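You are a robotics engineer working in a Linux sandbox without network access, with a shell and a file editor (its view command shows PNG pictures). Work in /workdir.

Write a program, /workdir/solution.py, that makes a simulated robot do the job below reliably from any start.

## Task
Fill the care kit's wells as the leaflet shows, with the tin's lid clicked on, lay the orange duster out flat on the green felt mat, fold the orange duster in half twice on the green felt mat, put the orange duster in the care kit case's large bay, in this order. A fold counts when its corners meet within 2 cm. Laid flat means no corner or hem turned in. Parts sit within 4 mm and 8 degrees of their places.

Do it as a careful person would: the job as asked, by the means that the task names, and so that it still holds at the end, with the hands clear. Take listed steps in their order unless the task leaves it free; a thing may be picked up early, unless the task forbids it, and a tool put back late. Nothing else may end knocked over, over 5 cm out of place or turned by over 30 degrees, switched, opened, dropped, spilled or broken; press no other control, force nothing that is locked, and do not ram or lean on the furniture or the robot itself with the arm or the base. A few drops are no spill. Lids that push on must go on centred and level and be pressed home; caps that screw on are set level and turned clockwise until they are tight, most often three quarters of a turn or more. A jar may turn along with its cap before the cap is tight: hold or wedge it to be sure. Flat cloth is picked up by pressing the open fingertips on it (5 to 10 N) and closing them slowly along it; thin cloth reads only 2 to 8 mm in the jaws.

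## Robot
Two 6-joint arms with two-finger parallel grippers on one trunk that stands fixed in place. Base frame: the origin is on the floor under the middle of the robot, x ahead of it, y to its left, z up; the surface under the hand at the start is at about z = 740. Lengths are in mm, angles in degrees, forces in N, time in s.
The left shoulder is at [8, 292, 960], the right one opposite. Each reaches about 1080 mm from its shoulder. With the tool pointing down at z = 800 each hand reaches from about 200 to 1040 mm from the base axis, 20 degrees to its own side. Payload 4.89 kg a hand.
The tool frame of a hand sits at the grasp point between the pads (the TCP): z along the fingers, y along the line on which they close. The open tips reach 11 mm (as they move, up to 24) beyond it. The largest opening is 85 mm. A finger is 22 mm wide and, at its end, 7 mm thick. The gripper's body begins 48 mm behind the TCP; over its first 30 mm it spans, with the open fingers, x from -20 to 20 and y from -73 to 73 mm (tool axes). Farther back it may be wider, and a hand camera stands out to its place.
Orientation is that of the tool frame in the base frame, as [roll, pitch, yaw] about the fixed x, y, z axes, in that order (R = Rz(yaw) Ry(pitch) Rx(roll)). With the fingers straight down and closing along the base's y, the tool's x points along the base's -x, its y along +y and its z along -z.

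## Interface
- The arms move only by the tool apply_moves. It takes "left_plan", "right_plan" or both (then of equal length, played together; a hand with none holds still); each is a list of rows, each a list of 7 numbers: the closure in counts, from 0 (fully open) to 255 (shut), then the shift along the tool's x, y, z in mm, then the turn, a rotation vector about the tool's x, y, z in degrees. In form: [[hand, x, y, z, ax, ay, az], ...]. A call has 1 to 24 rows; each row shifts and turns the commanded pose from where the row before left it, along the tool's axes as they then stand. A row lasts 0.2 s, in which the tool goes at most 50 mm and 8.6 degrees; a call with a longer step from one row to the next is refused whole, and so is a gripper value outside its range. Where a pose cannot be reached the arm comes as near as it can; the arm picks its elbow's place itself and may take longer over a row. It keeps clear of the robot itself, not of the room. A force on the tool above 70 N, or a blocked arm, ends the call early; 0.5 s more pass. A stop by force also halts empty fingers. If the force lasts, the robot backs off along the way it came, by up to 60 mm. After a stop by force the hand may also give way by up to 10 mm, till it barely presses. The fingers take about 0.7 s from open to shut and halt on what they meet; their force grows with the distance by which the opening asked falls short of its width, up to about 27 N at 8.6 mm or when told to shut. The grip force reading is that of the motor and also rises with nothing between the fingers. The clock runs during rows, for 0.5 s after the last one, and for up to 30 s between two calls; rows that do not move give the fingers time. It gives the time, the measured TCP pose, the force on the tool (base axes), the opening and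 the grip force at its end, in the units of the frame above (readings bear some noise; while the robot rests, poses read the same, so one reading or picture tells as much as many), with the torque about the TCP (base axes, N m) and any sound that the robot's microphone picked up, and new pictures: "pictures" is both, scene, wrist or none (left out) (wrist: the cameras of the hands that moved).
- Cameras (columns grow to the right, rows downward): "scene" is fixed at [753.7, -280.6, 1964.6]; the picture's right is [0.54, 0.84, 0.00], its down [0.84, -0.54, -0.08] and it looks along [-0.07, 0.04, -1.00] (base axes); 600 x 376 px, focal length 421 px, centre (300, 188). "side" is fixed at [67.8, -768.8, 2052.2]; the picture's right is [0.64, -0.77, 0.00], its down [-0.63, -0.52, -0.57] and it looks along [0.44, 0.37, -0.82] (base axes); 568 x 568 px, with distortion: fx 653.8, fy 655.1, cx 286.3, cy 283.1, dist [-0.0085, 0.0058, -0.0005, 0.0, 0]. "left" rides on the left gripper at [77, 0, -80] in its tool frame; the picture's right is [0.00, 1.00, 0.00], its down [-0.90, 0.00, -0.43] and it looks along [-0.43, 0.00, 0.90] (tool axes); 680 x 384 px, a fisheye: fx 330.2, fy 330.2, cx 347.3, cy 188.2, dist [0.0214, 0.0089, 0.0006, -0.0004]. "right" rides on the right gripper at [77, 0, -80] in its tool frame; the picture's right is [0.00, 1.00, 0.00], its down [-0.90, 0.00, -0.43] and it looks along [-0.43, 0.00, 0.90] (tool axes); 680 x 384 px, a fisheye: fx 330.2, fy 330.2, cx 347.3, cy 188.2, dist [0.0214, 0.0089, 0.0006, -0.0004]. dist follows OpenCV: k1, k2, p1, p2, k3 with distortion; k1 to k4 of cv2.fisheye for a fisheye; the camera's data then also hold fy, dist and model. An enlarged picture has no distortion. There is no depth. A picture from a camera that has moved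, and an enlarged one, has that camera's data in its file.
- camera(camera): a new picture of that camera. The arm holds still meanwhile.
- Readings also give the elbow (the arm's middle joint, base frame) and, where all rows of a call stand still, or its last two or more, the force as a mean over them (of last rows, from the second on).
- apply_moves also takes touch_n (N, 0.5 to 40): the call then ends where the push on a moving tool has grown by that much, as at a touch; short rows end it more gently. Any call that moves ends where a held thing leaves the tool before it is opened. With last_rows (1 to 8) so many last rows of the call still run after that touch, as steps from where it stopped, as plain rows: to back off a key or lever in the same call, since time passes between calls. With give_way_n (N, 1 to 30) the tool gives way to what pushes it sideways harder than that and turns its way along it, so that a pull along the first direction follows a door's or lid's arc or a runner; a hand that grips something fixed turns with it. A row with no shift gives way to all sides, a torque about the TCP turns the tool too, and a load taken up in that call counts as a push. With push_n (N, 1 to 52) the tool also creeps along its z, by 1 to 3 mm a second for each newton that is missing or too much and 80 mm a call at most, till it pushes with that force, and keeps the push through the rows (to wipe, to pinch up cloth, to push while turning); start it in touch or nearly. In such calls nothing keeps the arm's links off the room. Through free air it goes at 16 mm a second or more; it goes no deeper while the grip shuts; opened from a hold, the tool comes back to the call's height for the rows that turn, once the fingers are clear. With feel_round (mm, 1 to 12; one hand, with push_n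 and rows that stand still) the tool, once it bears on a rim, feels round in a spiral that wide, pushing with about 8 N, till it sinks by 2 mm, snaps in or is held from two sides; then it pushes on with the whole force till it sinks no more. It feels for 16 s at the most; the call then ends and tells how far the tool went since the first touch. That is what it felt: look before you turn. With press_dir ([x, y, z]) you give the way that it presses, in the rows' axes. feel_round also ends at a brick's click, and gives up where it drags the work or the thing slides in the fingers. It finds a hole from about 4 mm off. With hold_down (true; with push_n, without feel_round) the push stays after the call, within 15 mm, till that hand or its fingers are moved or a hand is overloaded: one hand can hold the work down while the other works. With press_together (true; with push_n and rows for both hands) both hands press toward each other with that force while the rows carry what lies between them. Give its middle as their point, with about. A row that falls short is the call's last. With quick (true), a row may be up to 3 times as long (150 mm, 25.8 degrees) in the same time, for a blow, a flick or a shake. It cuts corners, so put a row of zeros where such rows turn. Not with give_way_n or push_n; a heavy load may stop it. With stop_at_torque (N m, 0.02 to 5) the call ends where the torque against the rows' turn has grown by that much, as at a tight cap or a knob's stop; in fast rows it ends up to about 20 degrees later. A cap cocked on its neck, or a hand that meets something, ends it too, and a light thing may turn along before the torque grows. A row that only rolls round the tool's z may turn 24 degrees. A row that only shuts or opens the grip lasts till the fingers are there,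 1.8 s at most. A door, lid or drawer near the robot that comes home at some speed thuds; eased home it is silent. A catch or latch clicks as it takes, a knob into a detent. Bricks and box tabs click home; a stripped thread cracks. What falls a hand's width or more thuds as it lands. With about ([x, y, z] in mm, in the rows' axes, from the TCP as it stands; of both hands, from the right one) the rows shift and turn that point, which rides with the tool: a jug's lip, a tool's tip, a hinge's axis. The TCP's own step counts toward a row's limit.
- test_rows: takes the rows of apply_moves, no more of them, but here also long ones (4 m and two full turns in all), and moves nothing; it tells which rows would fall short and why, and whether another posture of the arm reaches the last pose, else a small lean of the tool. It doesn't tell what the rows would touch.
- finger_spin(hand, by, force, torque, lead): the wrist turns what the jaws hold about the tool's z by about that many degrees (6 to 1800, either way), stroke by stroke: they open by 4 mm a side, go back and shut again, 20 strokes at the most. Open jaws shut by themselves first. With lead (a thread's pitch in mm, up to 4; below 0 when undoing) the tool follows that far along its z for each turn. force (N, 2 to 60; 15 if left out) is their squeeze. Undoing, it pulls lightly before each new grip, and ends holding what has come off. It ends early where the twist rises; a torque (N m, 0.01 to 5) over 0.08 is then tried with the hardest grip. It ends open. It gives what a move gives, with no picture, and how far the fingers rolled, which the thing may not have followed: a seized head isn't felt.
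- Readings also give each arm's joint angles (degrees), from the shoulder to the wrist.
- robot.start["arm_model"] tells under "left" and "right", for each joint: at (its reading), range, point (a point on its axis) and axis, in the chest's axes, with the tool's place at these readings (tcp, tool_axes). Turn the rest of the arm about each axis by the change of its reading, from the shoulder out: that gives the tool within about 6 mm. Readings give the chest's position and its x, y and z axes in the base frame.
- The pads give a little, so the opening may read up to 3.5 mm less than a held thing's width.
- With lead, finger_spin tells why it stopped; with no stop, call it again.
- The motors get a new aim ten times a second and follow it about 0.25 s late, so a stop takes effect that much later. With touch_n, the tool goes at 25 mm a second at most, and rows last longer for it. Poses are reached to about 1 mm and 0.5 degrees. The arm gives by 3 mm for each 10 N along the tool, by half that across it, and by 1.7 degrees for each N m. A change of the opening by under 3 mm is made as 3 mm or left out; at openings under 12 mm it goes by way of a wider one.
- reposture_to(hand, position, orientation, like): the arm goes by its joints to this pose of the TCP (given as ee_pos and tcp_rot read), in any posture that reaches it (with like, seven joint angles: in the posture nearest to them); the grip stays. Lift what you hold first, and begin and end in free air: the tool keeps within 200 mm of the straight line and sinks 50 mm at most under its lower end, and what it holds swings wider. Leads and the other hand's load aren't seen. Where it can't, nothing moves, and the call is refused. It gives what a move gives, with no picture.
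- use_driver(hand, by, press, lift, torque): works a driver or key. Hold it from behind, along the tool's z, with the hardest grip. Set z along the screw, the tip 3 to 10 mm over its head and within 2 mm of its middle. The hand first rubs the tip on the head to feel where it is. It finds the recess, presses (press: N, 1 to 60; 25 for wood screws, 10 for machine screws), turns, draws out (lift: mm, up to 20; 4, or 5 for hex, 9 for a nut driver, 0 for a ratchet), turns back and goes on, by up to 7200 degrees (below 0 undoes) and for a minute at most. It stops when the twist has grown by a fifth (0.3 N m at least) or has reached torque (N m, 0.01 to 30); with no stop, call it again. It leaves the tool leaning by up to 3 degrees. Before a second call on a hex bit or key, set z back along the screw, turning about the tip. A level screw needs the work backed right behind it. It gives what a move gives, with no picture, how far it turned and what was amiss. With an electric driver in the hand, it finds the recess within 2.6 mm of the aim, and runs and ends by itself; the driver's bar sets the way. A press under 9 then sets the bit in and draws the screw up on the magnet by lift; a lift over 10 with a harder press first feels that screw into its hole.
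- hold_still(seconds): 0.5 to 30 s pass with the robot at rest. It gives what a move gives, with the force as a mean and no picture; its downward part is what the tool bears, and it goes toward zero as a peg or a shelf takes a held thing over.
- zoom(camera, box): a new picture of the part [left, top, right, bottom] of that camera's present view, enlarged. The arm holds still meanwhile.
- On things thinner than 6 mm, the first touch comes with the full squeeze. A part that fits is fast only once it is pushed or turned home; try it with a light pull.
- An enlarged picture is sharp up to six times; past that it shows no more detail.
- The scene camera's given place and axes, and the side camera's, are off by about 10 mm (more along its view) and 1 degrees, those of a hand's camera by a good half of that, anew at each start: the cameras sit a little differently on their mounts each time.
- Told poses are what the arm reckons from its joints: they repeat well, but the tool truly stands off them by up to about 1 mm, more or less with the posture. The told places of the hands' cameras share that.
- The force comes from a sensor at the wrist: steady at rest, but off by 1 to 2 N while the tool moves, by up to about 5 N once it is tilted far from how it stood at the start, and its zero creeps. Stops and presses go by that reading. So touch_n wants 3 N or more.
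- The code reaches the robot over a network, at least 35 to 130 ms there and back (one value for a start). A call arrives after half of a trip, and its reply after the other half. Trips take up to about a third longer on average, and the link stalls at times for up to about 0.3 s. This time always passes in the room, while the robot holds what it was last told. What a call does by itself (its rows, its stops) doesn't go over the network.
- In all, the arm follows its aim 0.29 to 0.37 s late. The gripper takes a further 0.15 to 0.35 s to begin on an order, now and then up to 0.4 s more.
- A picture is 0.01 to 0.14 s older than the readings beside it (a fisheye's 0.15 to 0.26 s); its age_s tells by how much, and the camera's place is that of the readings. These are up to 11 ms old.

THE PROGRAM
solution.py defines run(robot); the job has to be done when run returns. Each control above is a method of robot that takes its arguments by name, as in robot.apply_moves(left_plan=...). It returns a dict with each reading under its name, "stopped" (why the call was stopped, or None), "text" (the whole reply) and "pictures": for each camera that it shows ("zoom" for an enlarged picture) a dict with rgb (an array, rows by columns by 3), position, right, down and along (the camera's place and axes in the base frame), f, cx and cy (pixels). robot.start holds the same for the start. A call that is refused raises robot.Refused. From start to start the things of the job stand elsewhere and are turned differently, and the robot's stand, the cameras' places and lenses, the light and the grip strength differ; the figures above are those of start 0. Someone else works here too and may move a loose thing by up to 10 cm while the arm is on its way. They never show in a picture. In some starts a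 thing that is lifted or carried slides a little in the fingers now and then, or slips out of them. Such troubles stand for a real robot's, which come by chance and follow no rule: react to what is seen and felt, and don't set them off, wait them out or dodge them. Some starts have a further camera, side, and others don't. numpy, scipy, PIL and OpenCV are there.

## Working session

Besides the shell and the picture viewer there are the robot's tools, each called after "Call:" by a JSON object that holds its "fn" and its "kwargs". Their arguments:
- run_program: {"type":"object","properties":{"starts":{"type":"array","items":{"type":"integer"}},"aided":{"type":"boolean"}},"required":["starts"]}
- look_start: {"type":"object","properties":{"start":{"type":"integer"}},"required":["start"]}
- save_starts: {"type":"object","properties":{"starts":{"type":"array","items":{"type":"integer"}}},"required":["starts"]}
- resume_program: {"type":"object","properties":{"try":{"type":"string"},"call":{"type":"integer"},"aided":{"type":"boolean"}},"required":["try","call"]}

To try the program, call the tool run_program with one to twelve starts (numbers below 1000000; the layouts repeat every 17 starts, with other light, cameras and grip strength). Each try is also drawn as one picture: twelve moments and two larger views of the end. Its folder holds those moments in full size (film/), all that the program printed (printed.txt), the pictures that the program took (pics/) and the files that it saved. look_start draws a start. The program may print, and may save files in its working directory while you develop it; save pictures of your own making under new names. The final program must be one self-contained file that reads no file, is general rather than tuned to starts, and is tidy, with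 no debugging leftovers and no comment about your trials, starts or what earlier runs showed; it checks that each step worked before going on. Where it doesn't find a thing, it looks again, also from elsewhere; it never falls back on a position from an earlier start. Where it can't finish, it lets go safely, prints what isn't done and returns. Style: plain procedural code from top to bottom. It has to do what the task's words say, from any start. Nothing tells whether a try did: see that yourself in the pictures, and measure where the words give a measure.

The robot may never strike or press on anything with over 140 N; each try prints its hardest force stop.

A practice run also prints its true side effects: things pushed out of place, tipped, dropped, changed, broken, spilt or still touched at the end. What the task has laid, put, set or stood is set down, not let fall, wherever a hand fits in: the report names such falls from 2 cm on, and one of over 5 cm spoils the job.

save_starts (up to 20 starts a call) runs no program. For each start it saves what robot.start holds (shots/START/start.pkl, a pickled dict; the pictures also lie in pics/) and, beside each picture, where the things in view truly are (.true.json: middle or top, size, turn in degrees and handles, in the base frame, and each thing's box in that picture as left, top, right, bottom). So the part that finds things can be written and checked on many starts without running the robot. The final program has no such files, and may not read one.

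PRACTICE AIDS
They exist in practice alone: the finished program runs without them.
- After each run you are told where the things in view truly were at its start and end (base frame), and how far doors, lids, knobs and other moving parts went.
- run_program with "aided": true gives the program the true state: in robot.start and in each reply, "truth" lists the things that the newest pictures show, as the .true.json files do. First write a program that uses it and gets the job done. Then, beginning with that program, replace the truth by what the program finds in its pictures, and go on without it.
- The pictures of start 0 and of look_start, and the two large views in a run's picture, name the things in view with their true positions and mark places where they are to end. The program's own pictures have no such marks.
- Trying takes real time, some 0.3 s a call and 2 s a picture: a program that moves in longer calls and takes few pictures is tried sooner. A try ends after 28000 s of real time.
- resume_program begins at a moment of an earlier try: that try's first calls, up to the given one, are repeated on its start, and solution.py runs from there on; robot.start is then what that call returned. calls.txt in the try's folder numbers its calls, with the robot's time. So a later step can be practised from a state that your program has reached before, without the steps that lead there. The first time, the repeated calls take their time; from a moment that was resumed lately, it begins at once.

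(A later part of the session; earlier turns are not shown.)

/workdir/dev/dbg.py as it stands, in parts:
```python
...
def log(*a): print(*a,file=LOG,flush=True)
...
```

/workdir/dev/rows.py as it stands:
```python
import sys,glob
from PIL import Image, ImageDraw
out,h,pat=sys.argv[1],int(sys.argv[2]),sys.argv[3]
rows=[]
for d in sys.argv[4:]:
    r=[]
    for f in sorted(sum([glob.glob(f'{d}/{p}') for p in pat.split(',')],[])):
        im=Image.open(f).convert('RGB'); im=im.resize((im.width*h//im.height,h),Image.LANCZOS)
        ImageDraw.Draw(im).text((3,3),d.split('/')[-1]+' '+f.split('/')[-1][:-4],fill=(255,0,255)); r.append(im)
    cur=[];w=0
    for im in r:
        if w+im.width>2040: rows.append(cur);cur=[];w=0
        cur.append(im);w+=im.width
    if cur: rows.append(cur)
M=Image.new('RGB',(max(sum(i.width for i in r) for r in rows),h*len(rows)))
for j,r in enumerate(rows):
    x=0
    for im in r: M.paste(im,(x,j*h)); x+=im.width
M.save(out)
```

Call:
{"fn": "run_program", "kwargs": {"starts": [0,1,4,6,10,13,15,8], "aided": true}}

```text
start 0: the program ran to its end; ended at 242 s after 116 calls; force stops 0; side effects: none; picture: runs/018_start0/film.png
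truly, at the start (base frame, mm): care kit case middle [669.0, -566.0, 753.0], turned -158.0 degrees; beeswax tin middle [591.0, 77.0, 755.0], turned -142.0 degrees; buffing brush middle [717.0, 266.0, 755.0], turned 78.0 degrees; leather oil bottle middle [770.0, 163.0, 778.0], turned 174.0 degrees; leather dye bottle middle [726.0, 36.0, 774.0], turned 170.0 degrees; wool dauber middle [523.0, 41.0, 766.0], turned -99.0 degrees; edge slicker middle [587.0, 217.0, 754.0], turned 8.0 degrees; suede eraser middle [699.0, 134.0, 757.0], turned -40.0 degrees; beeswax tin lid middle [600.0, 359.0, 744.0], turned -20.0 degrees; orange duster middle [583.0, -67.0, 758.0], its own corners [[502.0, 25.0, 749.0], [565.0, -72.0, 744.0], [556.0, -124.0, 743.0], [638.0, 12.0, 742.0]], 27% lying open; green felt mat top [720.0, -180.0, 742.0], turned -90.0 degrees; care kit case's large bay top [698.0, -639.0, 746.0], turned -158.0 degrees; kit leaflet middle [909.0, 240.0, 873.0], turned -90.0 degrees
truly, at the end (base frame, mm): care kit case middle [669.0, -566.0, 753.0], turned -158.0 degrees; beeswax tin middle [591.0, 77.0, 755.0], turned -142.0 degrees; buffing brush middle [717.0, 266.0, 755.0], turned 78.0 degrees; leather oil bottle middle [770.0, 163.0, 778.0], turned 174.0 degrees; leather dye bottle middle [726.0, 36.0, 774.0], turned 170.0 degrees; wool dauber middle [523.0, 41.0, 766.0], turned -99.0 degrees; edge slicker middle [587.0, 217.0, 754.0], turned 8.0 degrees; suede eraser middle [699.0, 134.0, 757.0], turned -40.0 degrees; beeswax tin lid middle [600.0, 359.0, 744.0], turned -20.0 degrees; orange duster middle [743.0, -206.0, 749.0], its own corners [[813.0, -24.0, 743.0], [603.0, -189.0, 747.0], [706.0, -317.0, 743.0], [673.0, -249.0, 743.0]], 45%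 lying open; green felt mat top [720.0, -180.0, 742.0], turned -90.0 degrees; care kit case's large bay top [698.0, -639.0, 746.0], turned -158.0 degrees; kit leaflet middle [909.0, 240.0, 873.0], turned -90.0 degrees

start 1: the program ran to its end; ended at 251 s after 117 calls; force stops 0; side effects: none; picture: runs/018_start1/film.png
truly, at the start (base frame, mm): care kit case middle [504.0, -375.0, 753.0], turned -80.0 degrees; beeswax tin middle [352.0, 307.0, 755.0], turned 73.0 degrees; buffing brush middle [552.0, 398.0, 755.0], turned 89.0 degrees; leather oil bottle middle [423.0, 470.0, 778.0], turned 130.0 degrees; leather dye bottle middle [456.0, 396.0, 774.0], turned 175.0 degrees; wool dauber middle [551.0, 510.0, 766.0], turned 27.0 degrees; edge slicker middle [428.0, 300.0, 754.0], turned -105.0 degrees; suede eraser middle [517.0, 286.0, 757.0], turned -114.0 degrees; beeswax tin lid middle [389.0, 397.0, 744.0], turned -103.0 degrees; orange duster middle [450.0, 80.0, 762.0], its own corners [[369.0, 92.0, 751.0], [445.0, 73.0, 742.0], [427.0, 10.0, 743.0], [480.0, 162.0, 743.0]], 22% lying open; green felt mat top [520.0, 20.0, 742.0], turned -90.0 degrees; care kit case's large bay top [581.0, -361.0, 746.0], turned -80.0 degrees; kit leaflet middle [709.0, 440.0, 873.0], turned -90.0 degrees
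truly, at the end (base frame, mm): care kit case middle [504.0, -375.0, 753.0], turned -80.0 degrees; beeswax tin middle [352.0, 307.0, 755.0], turned 73.0 degrees; buffing brush middle [552.0, 398.0, 755.0], turned 89.0 degrees; leather oil bottle middle [423.0, 470.0, 778.0], turned 130.0 degrees; leather dye bottle middle [456.0, 396.0, 774.0], turned 175.0 degrees; wool dauber middle [551.0, 510.0, 766.0], turned 27.0 degrees; edge slicker middle [428.0, 300.0, 754.0], turned -105.0 degrees; suede eraser middle [517.0, 286.0, 757.0], turned -114.0 degrees; beeswax tin lid middle [389.0, 397.0, 744.0], turned -103.0 degrees; orange duster middle [503.0, -13.0, 752.0], its own corners [[477.0, 155.0, 747.0], [437.0, 3.0, 761.0], [516.0, -102.0, 768.0], [466.0, 12.0, 754.0]], 35% lying open; green felt mat top [520.0, 20.0, 742.0], turned -90.0 degrees; care kit case's large bay top [581.0, -361.0, 746.0], turned -80.0 degrees; kit leaflet middle [709.0, 440.0, 873.0], turned -90.0 degrees

start 4: the program ran to its end; ended at 273 s after 122 calls; force stops 0; side effects: none; picture: runs/018_start4/film.png
truly, at the start (base frame, mm): care kit case middle [861.0, -544.0, 754.0], turned -34.0 degrees; beeswax tin middle [845.0, 374.0, 755.0], turned 59.0 degrees; buffing brush middle [828.0, 99.0, 755.0], turned 3.0 degrees; leather oil bottle middle [765.0, 154.0, 778.0], turned 20.0 degrees; leather dye bottle middle [876.0, 154.0, 774.0], turned 122.0 degrees; wool dauber middle [672.0, 220.0, 766.0], turned 26.0 degrees; edge slicker middle [881.0, 244.0, 754.0], turned 7.0 degrees; suede eraser middle [745.0, 81.0, 757.0], turned -107.0 degrees; beeswax tin lid middle [759.0, 12.0, 746.0], turned -176.0 degrees; orange duster middle [750.0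, -48.0, 762.0], its own corners [[671.0, -22.0, 752.0], [739.0, -65.0, 743.0], [728.0, -96.0, 743.0], [782.0, 31.0, 749.0]], 21% lying open; green felt mat top [870.0, -180.0, 742.0], turned -90.0 degrees; care kit case's large bay top [905.0, -479.0, 748.0], turned -34.0 degrees
truly, at the end (base frame, mm): care kit case middle [861.0, -544.0, 754.0], turned -34.0 degrees; beeswax tin middle [845.0, 374.0, 755.0], turned 59.0 degrees; buffing brush middle [828.0, 99.0, 755.0], turned 3.0 degrees; leather oil bottle middle [765.0, 154.0, 778.0], turned 20.0 degrees; leather dye bottle middle [876.0, 154.0, 774.0], turned 122.0 degrees; wool dauber middle [672.0, 220.0, 766.0], turned 26.0 degrees; edge slicker middle [881.0, 244.0, 754.0], turned 7.0 degrees; suede eraser middle [745.0, 81.0, 757.0], turned -107.0 degrees; beeswax tin lid middle [759.0, 12.0, 746.0], turned -176.0 degrees; orange duster middle [840.0, -114.0, 754.0], its own corners [[816.0, -54.0, 744.0], [884.0, -286.0, 743.0], [784.0, -171.0, 751.0], [872.0, 6.0, 741.0]], 38% lying open; green felt mat top [870.0, -180.0, 742.0], turned -90.0 degrees; care kit case's large bay top [905.0, -479.0, 748.0], turned -34.0 degrees; kit leaflet middle [1052.0, 235.0, 873.0], turned -94.0 degrees

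start 6: the program ran to its end; ended at 248 s after 124 calls; force stops 0; side effects: none; picture: runs/018_start6/film.png
truly, at the start (base frame, mm): care kit case middle [666.0, -409.0, 753.0], turned 151.0 degrees; beeswax tin middle [493.0, 214.0, 755.0], turned -152.0 degrees; buffing brush middle [574.0, 486.0, 755.0], turned -136.0 degrees; leather oil bottle middle [526.0, 390.0, 778.0], turned 140.0 degrees; leather dye bottle middle [719.0, 200.0, 774.0], turned -83.0 degrees; wool dauber middle [680.0, 492.0, 766.0], turned 30.0 degrees; edge slicker middle [624.0, 395.0, 754.0], turned 4.0 degrees; suede eraser middle [689.0, 282.0, 757.0], turned 60.0 degrees; beeswax tin lid middle [616.0, 201.0, 744.0], turned 155.0 degrees; orange duster middle [554.0, 57.0, 760.0], its own corners [[465.0, 90.0, 750.0], [535.0, 50.0, 743.0], [570.0, -26.0, 755.0], [595.0, 135.0, 743.0]], 28% lying open; green felt mat top [670.0, -30.0, 742.0], turned -90.0 degrees; care kit case's large bay top [629.0, -478.0, 746.0], turned 151.0 degrees; kit leaflet middle [857.0, 382.0, 873.0], turned -90.0 degrees
truly, at the end (base frame, mm): care kit case middle [666.0, -409.0, 753.0], turned 151.0 degrees; beeswax tin middle [493.0, 214.0, 755.0], turned -152.0 degrees; buffing brush middle [574.0, 486.0, 755.0], turned -136.0 degrees; leather oil bottle middle [526.0, 390.0, 778.0], turned 140.0 degrees; leather dye bottle middle [719.0, 200.0, 774.0], turned -83.0 degrees; wool dauber middle [680.0, 492.0, 766.0], turned 30.0 degrees; edge slicker middle [624.0, 395.0, 754.0], turned 4.0 degrees; suede eraser middle [689.0, 282.0, 757.0], turned 60.0 degrees; beeswax tin lid middle [617.0, 206.0, 744.0], turned 157.0 degrees; orange duster middle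 [634.0, -16.0, 745.0], its own corners [[770.0, 112.0, 743.0], [764.0, -134.0, 752.0], [518.0, -162.0, 746.0], [500.0, 107.0, 746.0]], 89% lying open; green felt mat top [670.0, -30.0, 742.0], turned -90.0 degrees; care kit case's large bay top [629.0, -478.0, 746.0], turned 151.0 degrees; kit leaflet middle [857.0, 382.0, 873.0], turned -90.0 degrees

start 10: the program ran to its end; ended at 257 s after 119 calls; force stops 0; side effects: none; picture: runs/018_start10/film.png
truly, at the start (base frame, mm): care kit case middle [774.0, -441.0, 754.0], turned -133.0 degrees; beeswax tin middle [638.0, 117.0, 755.0], turned -140.0 degrees; buffing brush middle [638.0, 256.0, 755.0], turned -159.0 degrees; leather oil bottle middle [751.0, 167.0, 778.0], turned -119.0 degrees; leather dye bottle middle [588.0, 321.0, 774.0], turned 49.0 degrees; wool dauber middle [782.0, 95.0, 766.0], turned 107.0 degrees; edge slicker middle [774.0, 376.0, 754.0], turned 168.0 degrees; suede eraser middle [781.0, 250.0, 757.0], turned -100.0 degrees; beeswax tin lid middle [663.0, 368.0, 744.0], turned 63.0 degrees; orange duster middle [706.0, -17.0, 761.0], its own corners [[618.0, 4.0, 760.0], [690.0, -18.0, 743.0], [696.0, -79.0, 743.0], [722.0, 78.0, 741.0]], 25% lying open; green felt mat top [770.0, -130.0, 742.0], turned -90.0 degrees; care kit case's large bay top [831.0, -494.0, 747.0], turned -133.0 degrees
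truly, at the end (base frame, mm): care kit case middle [774.0, -441.0, 754.0], turned -133.0 degrees; beeswax tin middle [638.0, 117.0, 755.0], turned -140.0 degrees; buffing brush middle [638.0, 256.0, 755.0], turned -159.0 degrees; leather oil bottle middle [751.0, 167.0, 778.0], turned -119.0 degrees; leather dye bottle middle [588.0, 321.0, 774.0], turned 49.0 degrees; wool dauber middle [782.0, 95.0, 766.0], turned 107.0 degrees; edge slicker middle [774.0, 376.0, 754.0], turned 168.0 degrees; suede eraser middle [781.0, 250.0, 757.0], turned -100.0 degrees; beeswax tin lid middle [663.0, 368.0, 744.0], turned 63.0 degrees; orange duster middle [729.0, -91.0, 752.0], its own corners [[776.0, -72.0, 765.0], [627.0, 43.0, 743.0], [708.0, -64.0, 743.0], [779.0, -264.0, 758.0]], 42% lying open; green felt mat top [770.0, -130.0, 742.0], turned -90.0 degrees; care kit case's large bay top [831.0, -494.0, 747.0], turned -133.0 degrees; kit leaflet middle [956.0, 290.0, 873.0], turned -90.0 degrees

start 13: the program ran to its end; ended at 274 s after 120 calls; force stops 0; side effects: none; picture: runs/018_start13/film.png
truly, at the start (base frame, mm): care kit case middle [843.0, -383.0, 754.0], turned 20.0 degrees; beeswax tin middle [727.0, 279.0, 755.0], turned 151.0 degrees; buffing brush middle [857.0, 396.0, 755.0], turned 149.0 degrees; leather oil bottle middle [690.0, 203.0, 778.0], turned -13.0 degrees; leather dye bottle middle [815.0, 241.0, 774.0], turned 90.0 degrees; wool dauber middle [790.0, 185.0, 766.0], turned -78.0 degrees; edge slicker middle [906.0, 493.0, 754.0], turned -60.0 degrees; suede eraser middle [814.0, 291.0, 757.0], turned 92.0 degrees; beeswax tin lid middle [898.0, 227.0, 744.0], turned 34.0 degrees; orange duster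 middle [783.0, 46.0, 762.0], its own corners [[700.0, 33.0, 757.0], [771.0, 43.0, 743.0], [772.0, -19.0, 752.0], [765.0, 151.0, 743.0]], 27% lying open; green felt mat top [870.0, -30.0, 742.0], turned -90.0 degrees; care kit case's large bay top [815.0, -309.0, 748.0], turned 20.0 degrees
truly, at the end (base frame, mm): care kit case middle [843.0, -383.0, 754.0], turned 20.0 degrees; beeswax tin middle [727.0, 279.0, 755.0], turned 151.0 degrees; buffing brush middle [857.0, 396.0, 755.0], turned 149.0 degrees; leather oil bottle middle [690.0, 203.0, 778.0], turned -13.0 degrees; leather dye bottle middle [815.0, 241.0, 774.0], turned 90.0 degrees; wool dauber middle [790.0, 185.0, 766.0], turned -78.0 degrees; edge slicker middle [906.0, 493.0, 754.0], turned -60.0 degrees; suede eraser middle [814.0, 291.0, 757.0], turned 92.0 degrees; beeswax tin lid middle [898.0, 227.0, 744.0], turned 34.0 degrees; orange duster middle [832.0, -62.0, 750.0], its own corners [[755.0, 93.0, 743.0], [882.0, -16.0, 743.0], [940.0, -116.0, 743.0], [898.0, 25.0, 750.0]], 39% lying open; green felt mat top [870.0, -30.0, 742.0], turned -90.0 degrees; care kit case's large bay top [815.0, -309.0, 748.0], turned 20.0 degrees; kit leaflet middle [1059.0, 390.0, 873.0], turned -90.0 degrees

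start 15: the program ran to its end; ended at 265 s after 126 calls; force stops 0; side effects: none; picture: runs/018_start15/film.png
truly, at the start (base frame, mm): care kit case middle [698.0, -498.0, 753.0], turned 117.0 degrees; beeswax tin middle [508.0, 172.0, 755.0], turned -174.0 degrees; buffing brush middle [660.0, 405.0, 755.0], turned 83.0 degrees; leather oil bottle middle [520.0, 404.0, 778.0], turned -174.0 degrees; leather dye bottle middle [614.0, 195.0, 774.0], turned 48.0 degrees; wool dauber middle [530.0, 262.0, 766.0], turned 85.0 degrees; edge slicker middle [603.0, 313.0, 754.0], turned 149.0 degrees; suede eraser middle [699.0, 251.0, 757.0], turned -108.0 degrees; beeswax tin lid middle [516.0, 339.0, 744.0], turned 100.0 degrees; orange duster middle [606.0, 31.0, 761.0], its own corners [[530.0, 92.0, 761.0], [591.0, 42.0, 745.0], [572.0, -38.0, 747.0], [675.0, 114.0, 745.0]], 29% lying open; green felt mat top [670.0, -80.0, 742.0], turned -90.0 degrees; care kit case's large bay top [628.0, -534.0, 746.0], turned 117.0 degrees; kit leaflet middle [859.0, 340.0, 873.0], turned -90.0 degrees
truly, at the end (base frame, mm): care kit case middle [698.0, -498.0, 753.0], turned 117.0 degrees; beeswax tin middle [508.0, 172.0, 755.0], turned -174.0 degrees; buffing brush middle [660.0, 405.0, 755.0], turned 83.0 degrees; leather oil bottle middle [520.0, 404.0, 778.0], turned -174.0 degrees; leather dye bottle middle [614.0, 195.0, 774.0], turned 48.0 degrees; wool dauber middle [530.0, 262.0, 766.0], turned 85.0 degrees; edge slicker middle [603.0, 313.0, 754.0], turned 149.0 degrees; suede eraser middle [699.0, 251.0, 757.0], turned -108.0 degrees; beeswax tin lid middle [516.0, 339.0, 744.0], turned 100.0 degrees; orange duster middle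 [630.0, -109.0, 752.0], its own corners [[624.0, -53.0, 743.0], [685.0, -243.0, 746.0], [633.0, -112.0, 746.0], [561.0, 54.0, 743.0]], 46% lying open; green felt mat top [670.0, -80.0, 742.0], turned -90.0 degrees; care kit case's large bay top [628.0, -534.0, 746.0], turned 117.0 degrees; kit leaflet middle [859.0, 340.0, 873.0], turned -90.0 degrees

start 8: the program ran to its end; ended at 251 s after 124 calls; force stops 0; side effects: none; picture: runs/018_start8/film.png
truly, at the start (base frame, mm): care kit case middle [728.0, -357.0, 754.0], turned -17.0 degrees; beeswax tin middle [785.0, 203.0, 755.0], turned 88.0 degrees; buffing brush middle [728.0, 379.0, 755.0], turned 113.0 degrees; leather oil bottle middle [776.0, 292.0, 778.0], turned -177.0 degrees; leather dye bottle middle [577.0, 213.0, 774.0], turned 108.0 degrees; wool dauber middle [576.0, 67.0, 767.0], turned 29.0 degrees; edge slicker middle [793.0, 446.0, 754.0], turned -98.0 degrees; suede eraser middle [645.0, 209.0, 757.0], turned 97.0 degrees; beeswax tin lid middle [647.0, 281.0, 744.0], turned 161.0 degrees; orange duster middle [645.0, 103.0, 759.0], its own corners [[546.0, 132.0, 745.0], [624.0, 95.0, 742.0], [653.0, 38.0, 753.0], [689.0, 216.0, 741.0]], 33% lying open; green felt mat top [770.0, -30.0, 742.0], turned -90.0 degrees; care kit case's large bay top [751.0, -282.0, 748.0], turned -17.0 degrees
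truly, at the end (base frame, mm): care kit case middle [728.0, -357.0, 754.0], turned -17.0 degrees; beeswax tin middle [785.0, 203.0, 755.0], turned 88.0 degrees; buffing brush middle [728.0, 379.0, 755.0], turned 113.0 degrees; leather oil bottle middle [776.0, 292.0, 778.0], turned -177.0 degrees; leather dye bottle middle [577.0, 213.0, 774.0], turned 108.0 degrees; wool dauber middle [871.0, 9.0, 755.0], turned -94.0 degrees; edge slicker middle [793.0, 446.0, 754.0], turned -98.0 degrees; suede eraser middle [645.0, 209.0, 757.0], turned 97.0 degrees; beeswax tin lid middle [647.0, 281.0, 744.0], turned 161.0 degrees; orange duster middle [738.0, 0.0, 747.0], its own corners [[608.0, 65.0, 743.0], [610.0, -129.0, 746.0], [861.0, -115.0, 762.0], [838.0, 82.0, 743.0]], 71% lying open; green felt mat top [770.0, -30.0, 742.0], turned -90.0 degrees; care kit case's large bay top [751.0, -282.0, 748.0], turned -17.0 degrees; kit leaflet middle [959.0, 390.0, 873.0], turned -90.0 degrees
```

```bash
cd /workdir; cat > dev/brief <<'E'
#!/bin/bash
for d in "$@"; do echo "== $d"; grep -E "corner|pinch|stretch|blocked|drawn|fold|UNFIN|Error" runs/$d/log.txt | sed -E "s/^\[[^]]*\] //; s/\| stopped[^|]*\|?/|/; s/\|[ ]*\|? ?gap/g/; s/[(),']//g; s/\.0//g; s/ g 8[45][.0-9]* 8[45][.0-9]*//; s/right/R/g; s/left/L/g; s/pinch //; s/ (2[3-8])\]/]/g" | cut -c1-90| paste -sd';' | cut -c1-1100; done
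E
chmod +x dev/brief; python3 dev/rows.py pics/a.png 240 'd*top.png' runs/018_start{0,1,4,6,8,10,13,15}; dev/brief 018_start{0,1,4,6,8,10,13,15}
```

```text
== 018_start0
corner R 0.43;R [-77 151] 1 g 85.2 5.6;drawn True g 85.2 2.3;corner R 0.26;R [-117 50] 1 g 85.2 1.6;drawn False g 85.2 1.6;corner R 0.21;R [-91 40] 0 g 85.2 2;drawn True g 85.2 2;R [9 -77] 0 L [-13 112] 0 g 2.3 5.6;stretch -1 187.71 230.92 g 2.3 2.9;L [45 131] 0 R [-56 -21] 0 g 0 2;corner R 0.12;R [93 -106] 0 g 84.8 8.1;drawn False g 84.8 6.8;R [5 -43] 0 L [-72 147] 0 g 2.3 5.2;stretch -1 205.37 236.4 g 2.3 2.3;UNFINISHED the duster doesnt come to lie flat
== 018_start1
corner R 0.49;R [-65 11] 1 g 85.1 7.6;drawn True g 85.1 6.8;corner R 0.17;R [-69 -29] 0 g 85.1 7.2;drawn False g 85.1 2.3;corner R 0.47;R [-77 82] 0 g 85.1 3.2;drawn True g 85.1 2;corner R 0.37;R [-84 -19] 0 g 85.1 2;drawn False g 85.1 2;L [-68 35] 1 R [-37 -118] 0 g 1.6 2.9;stretch 1 153.58 231.9 g 1.6 2.9;corner R 0.31;R [-109 129] 0 g 84.8 2;drawn False g 84.8 2;corner R 0.46;R [-70 112] 0 g 84.8 2;drawn True g 84.8 2;UNFINISHED the duster doesnt come to lie flat
== 018_start4
corner R 0.18;R [-175 133 30] 0 g 85.3 8;drawn False g 85.3 2.8;corner R 0.65;R [-8 57] 0 g 85.3 2.4;drawn True g 85.3 2.4;R [3 -84] 1 L [-45 122] 1 g 2 8;stretch -1 211.77 317.94 g 2 2.4;L [-53 -4] 14 R [64 -130] 1 g 1.5 3.2;stretch 1 173.1 176.81 g 1.5 3.2;L [-144 87] 0 R [-146 -54] 0 g 2 4.1;stretch 1 140.8 161.31 g 2 3.6;corner R 0.95;R [65 96] 8 g 85.3 2.4;drawn True g 85.3 2.4;corner R 0.48;R [-10 58] 0 g 85.3 2.4;drawn False g 85.3 2;UNFINISHED the duster doesnt come to lie flat
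== 018_start6
corner R 0.54;R [-70 24] 0 g 85.1 6.8;drawn False g 85.1 2.9;L [-118 122] 0 R [-31 -60] 1 g 2 1.6;stretch 1 201.4 235.82 g 2 1.6;R [-10 -10] 0 L [-140 94] 0 g 3.6 4.9;stretch -1 1661 171.71 g 3.6 2;corner R 0.84;R [-133 -69] 0 g 84.8 2.3;drawn True g 84.8 2.3;R [17 -71] 0 L [22 81] 0 g 5.2 4.9;stretch -1 152.21 168.5 g 2 3.6;L [-65 43] 0 R [84 -92] 1 g 7.9 4;stretch 1 200.94 239.1 g 2 3.6;R [31 -1] 0 L [-34 161] 0 g 2.3 2.9;stretch -1 173.48 181.41 g 2.9 2.9;UNFINISHED the duster doesnt come to lie flat
== 018_start8
corner R 0.37;R [-89 70] 0 g 85.2 3.2;drawn False g 85.2 2;R [59 -92] 0 L [12 68] 1 g 2 8.4;stretch -1 1663 202.11 g 1.6 8;L [-146 115] 0 R [-135 -78] 0 g 2.4 2.4;stretch 1 1925 201.4 g 2.4 2.4;R [65 -82] 1 L [47 73] 1 g 3.2 2.4;stretch -1 155.68 163 g 2 2.4;corner R 0.94;R [-138 -42] 0 g 85.2 2;drawn False g 85.2 2;L [-115 74] 0 R [-2 -66] 1 g 5.6 7.2;stretch 1 1805 197.81 g 2.4 2;R [17 -34] 0 L [-33 121] 0 g 6.4 2.4;stretch -1 163.22 170 g 2.4 2.4;UNFINISHED the duster doesnt come to lie flat
== 018_start10
corner R 0.26;R [-32 52] 0 g 85.2 5.9;drawn False g 85.2 2.8;corner R 0.8;R [-88 98] 0 g 85.2 1.9;drawn True g 85.2 1.9;L [-97 97] 0 R [-19 -82] 0 g 3.1 4.7;stretch 1 194.36 248.51 g 2.5 2.5;R [-12 7] 0 L [-136 113] 0 g 2.8 1.6;stretch -1 161.73 168.9 g 2.8 1.6;corner R 0.49;R [74 -64] 0 g 84.9 1.9;drawn False g 84.9 1.9;corner R 0.77;R [-75 177] 0 g 84.9 1.6;drawn True g 84.9 1.6;corner R 0.58;R [-45 166] 0 g 84.9 1.9;drawn False g 84.9 1.6;UNFINISHED the duster doesnt come to lie flat
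== 018_start13
corner R 0.5;R [-45 21] 0 g 85.2 3.2;drawn False g 85.2 2.4;L [-119 125] 0 R [-5 -75] 0 g 2 4.4;stretch 1 229.63 288.7 g 2 2.4;corner R 0.27;R [-137 -137] 0 g 84.8 2;drawn False g 84.8 2;corner R 0.23;R [-80 163] 4 g 84.8 3.2;drawn True g 84.8 3.2;corner R 0.29;R [-94 125] 0 g 84.8 2.8;drawn False g 84.8 2;corner R 0.21;R [11 -87] 0 g 84.8 2;drawn True g 84.8 2;corner R 0.93;R [-2 25] 0 g 84.8 1.6;drawn False g 84.8 0;UNFINISHED the duster doesnt come to lie flat
== 018_start15
corner R 0.43;R [-5 161] 0 g 85.2 3.6;drawn False g 85.2 1.6;R [4 -97] 0 L [-1 55] 0 g 3.1 3.1;stretch -1 152.81 164.61 g 3.1 2.9;L [-12 104] 1 R [-92 -42] 1 g 2.9 2.4;stretch 1 163.95 201.9 g 1.9 2.4;R [36 -0] 0 L [20 147] 0 g 2.9 6.5;stretch -1 149.45 189.3 g 2.4 1.9;L [-137 79] 0 R [-122 -68] 1 g 5.5 3.1;stretch 1 147.72 155.3 g 1.6 2.9;R [55 -56] 0 L [67 94] 0 g 2.4 2.9;stretch -1 149.31 162.72 g 2.4 2.4;corner R 0.85;R [-141 72] 0 g 85.2 1.6;drawn False g 85.2 1.6;UNFINISHED the duster doesnt come to lie flat
```

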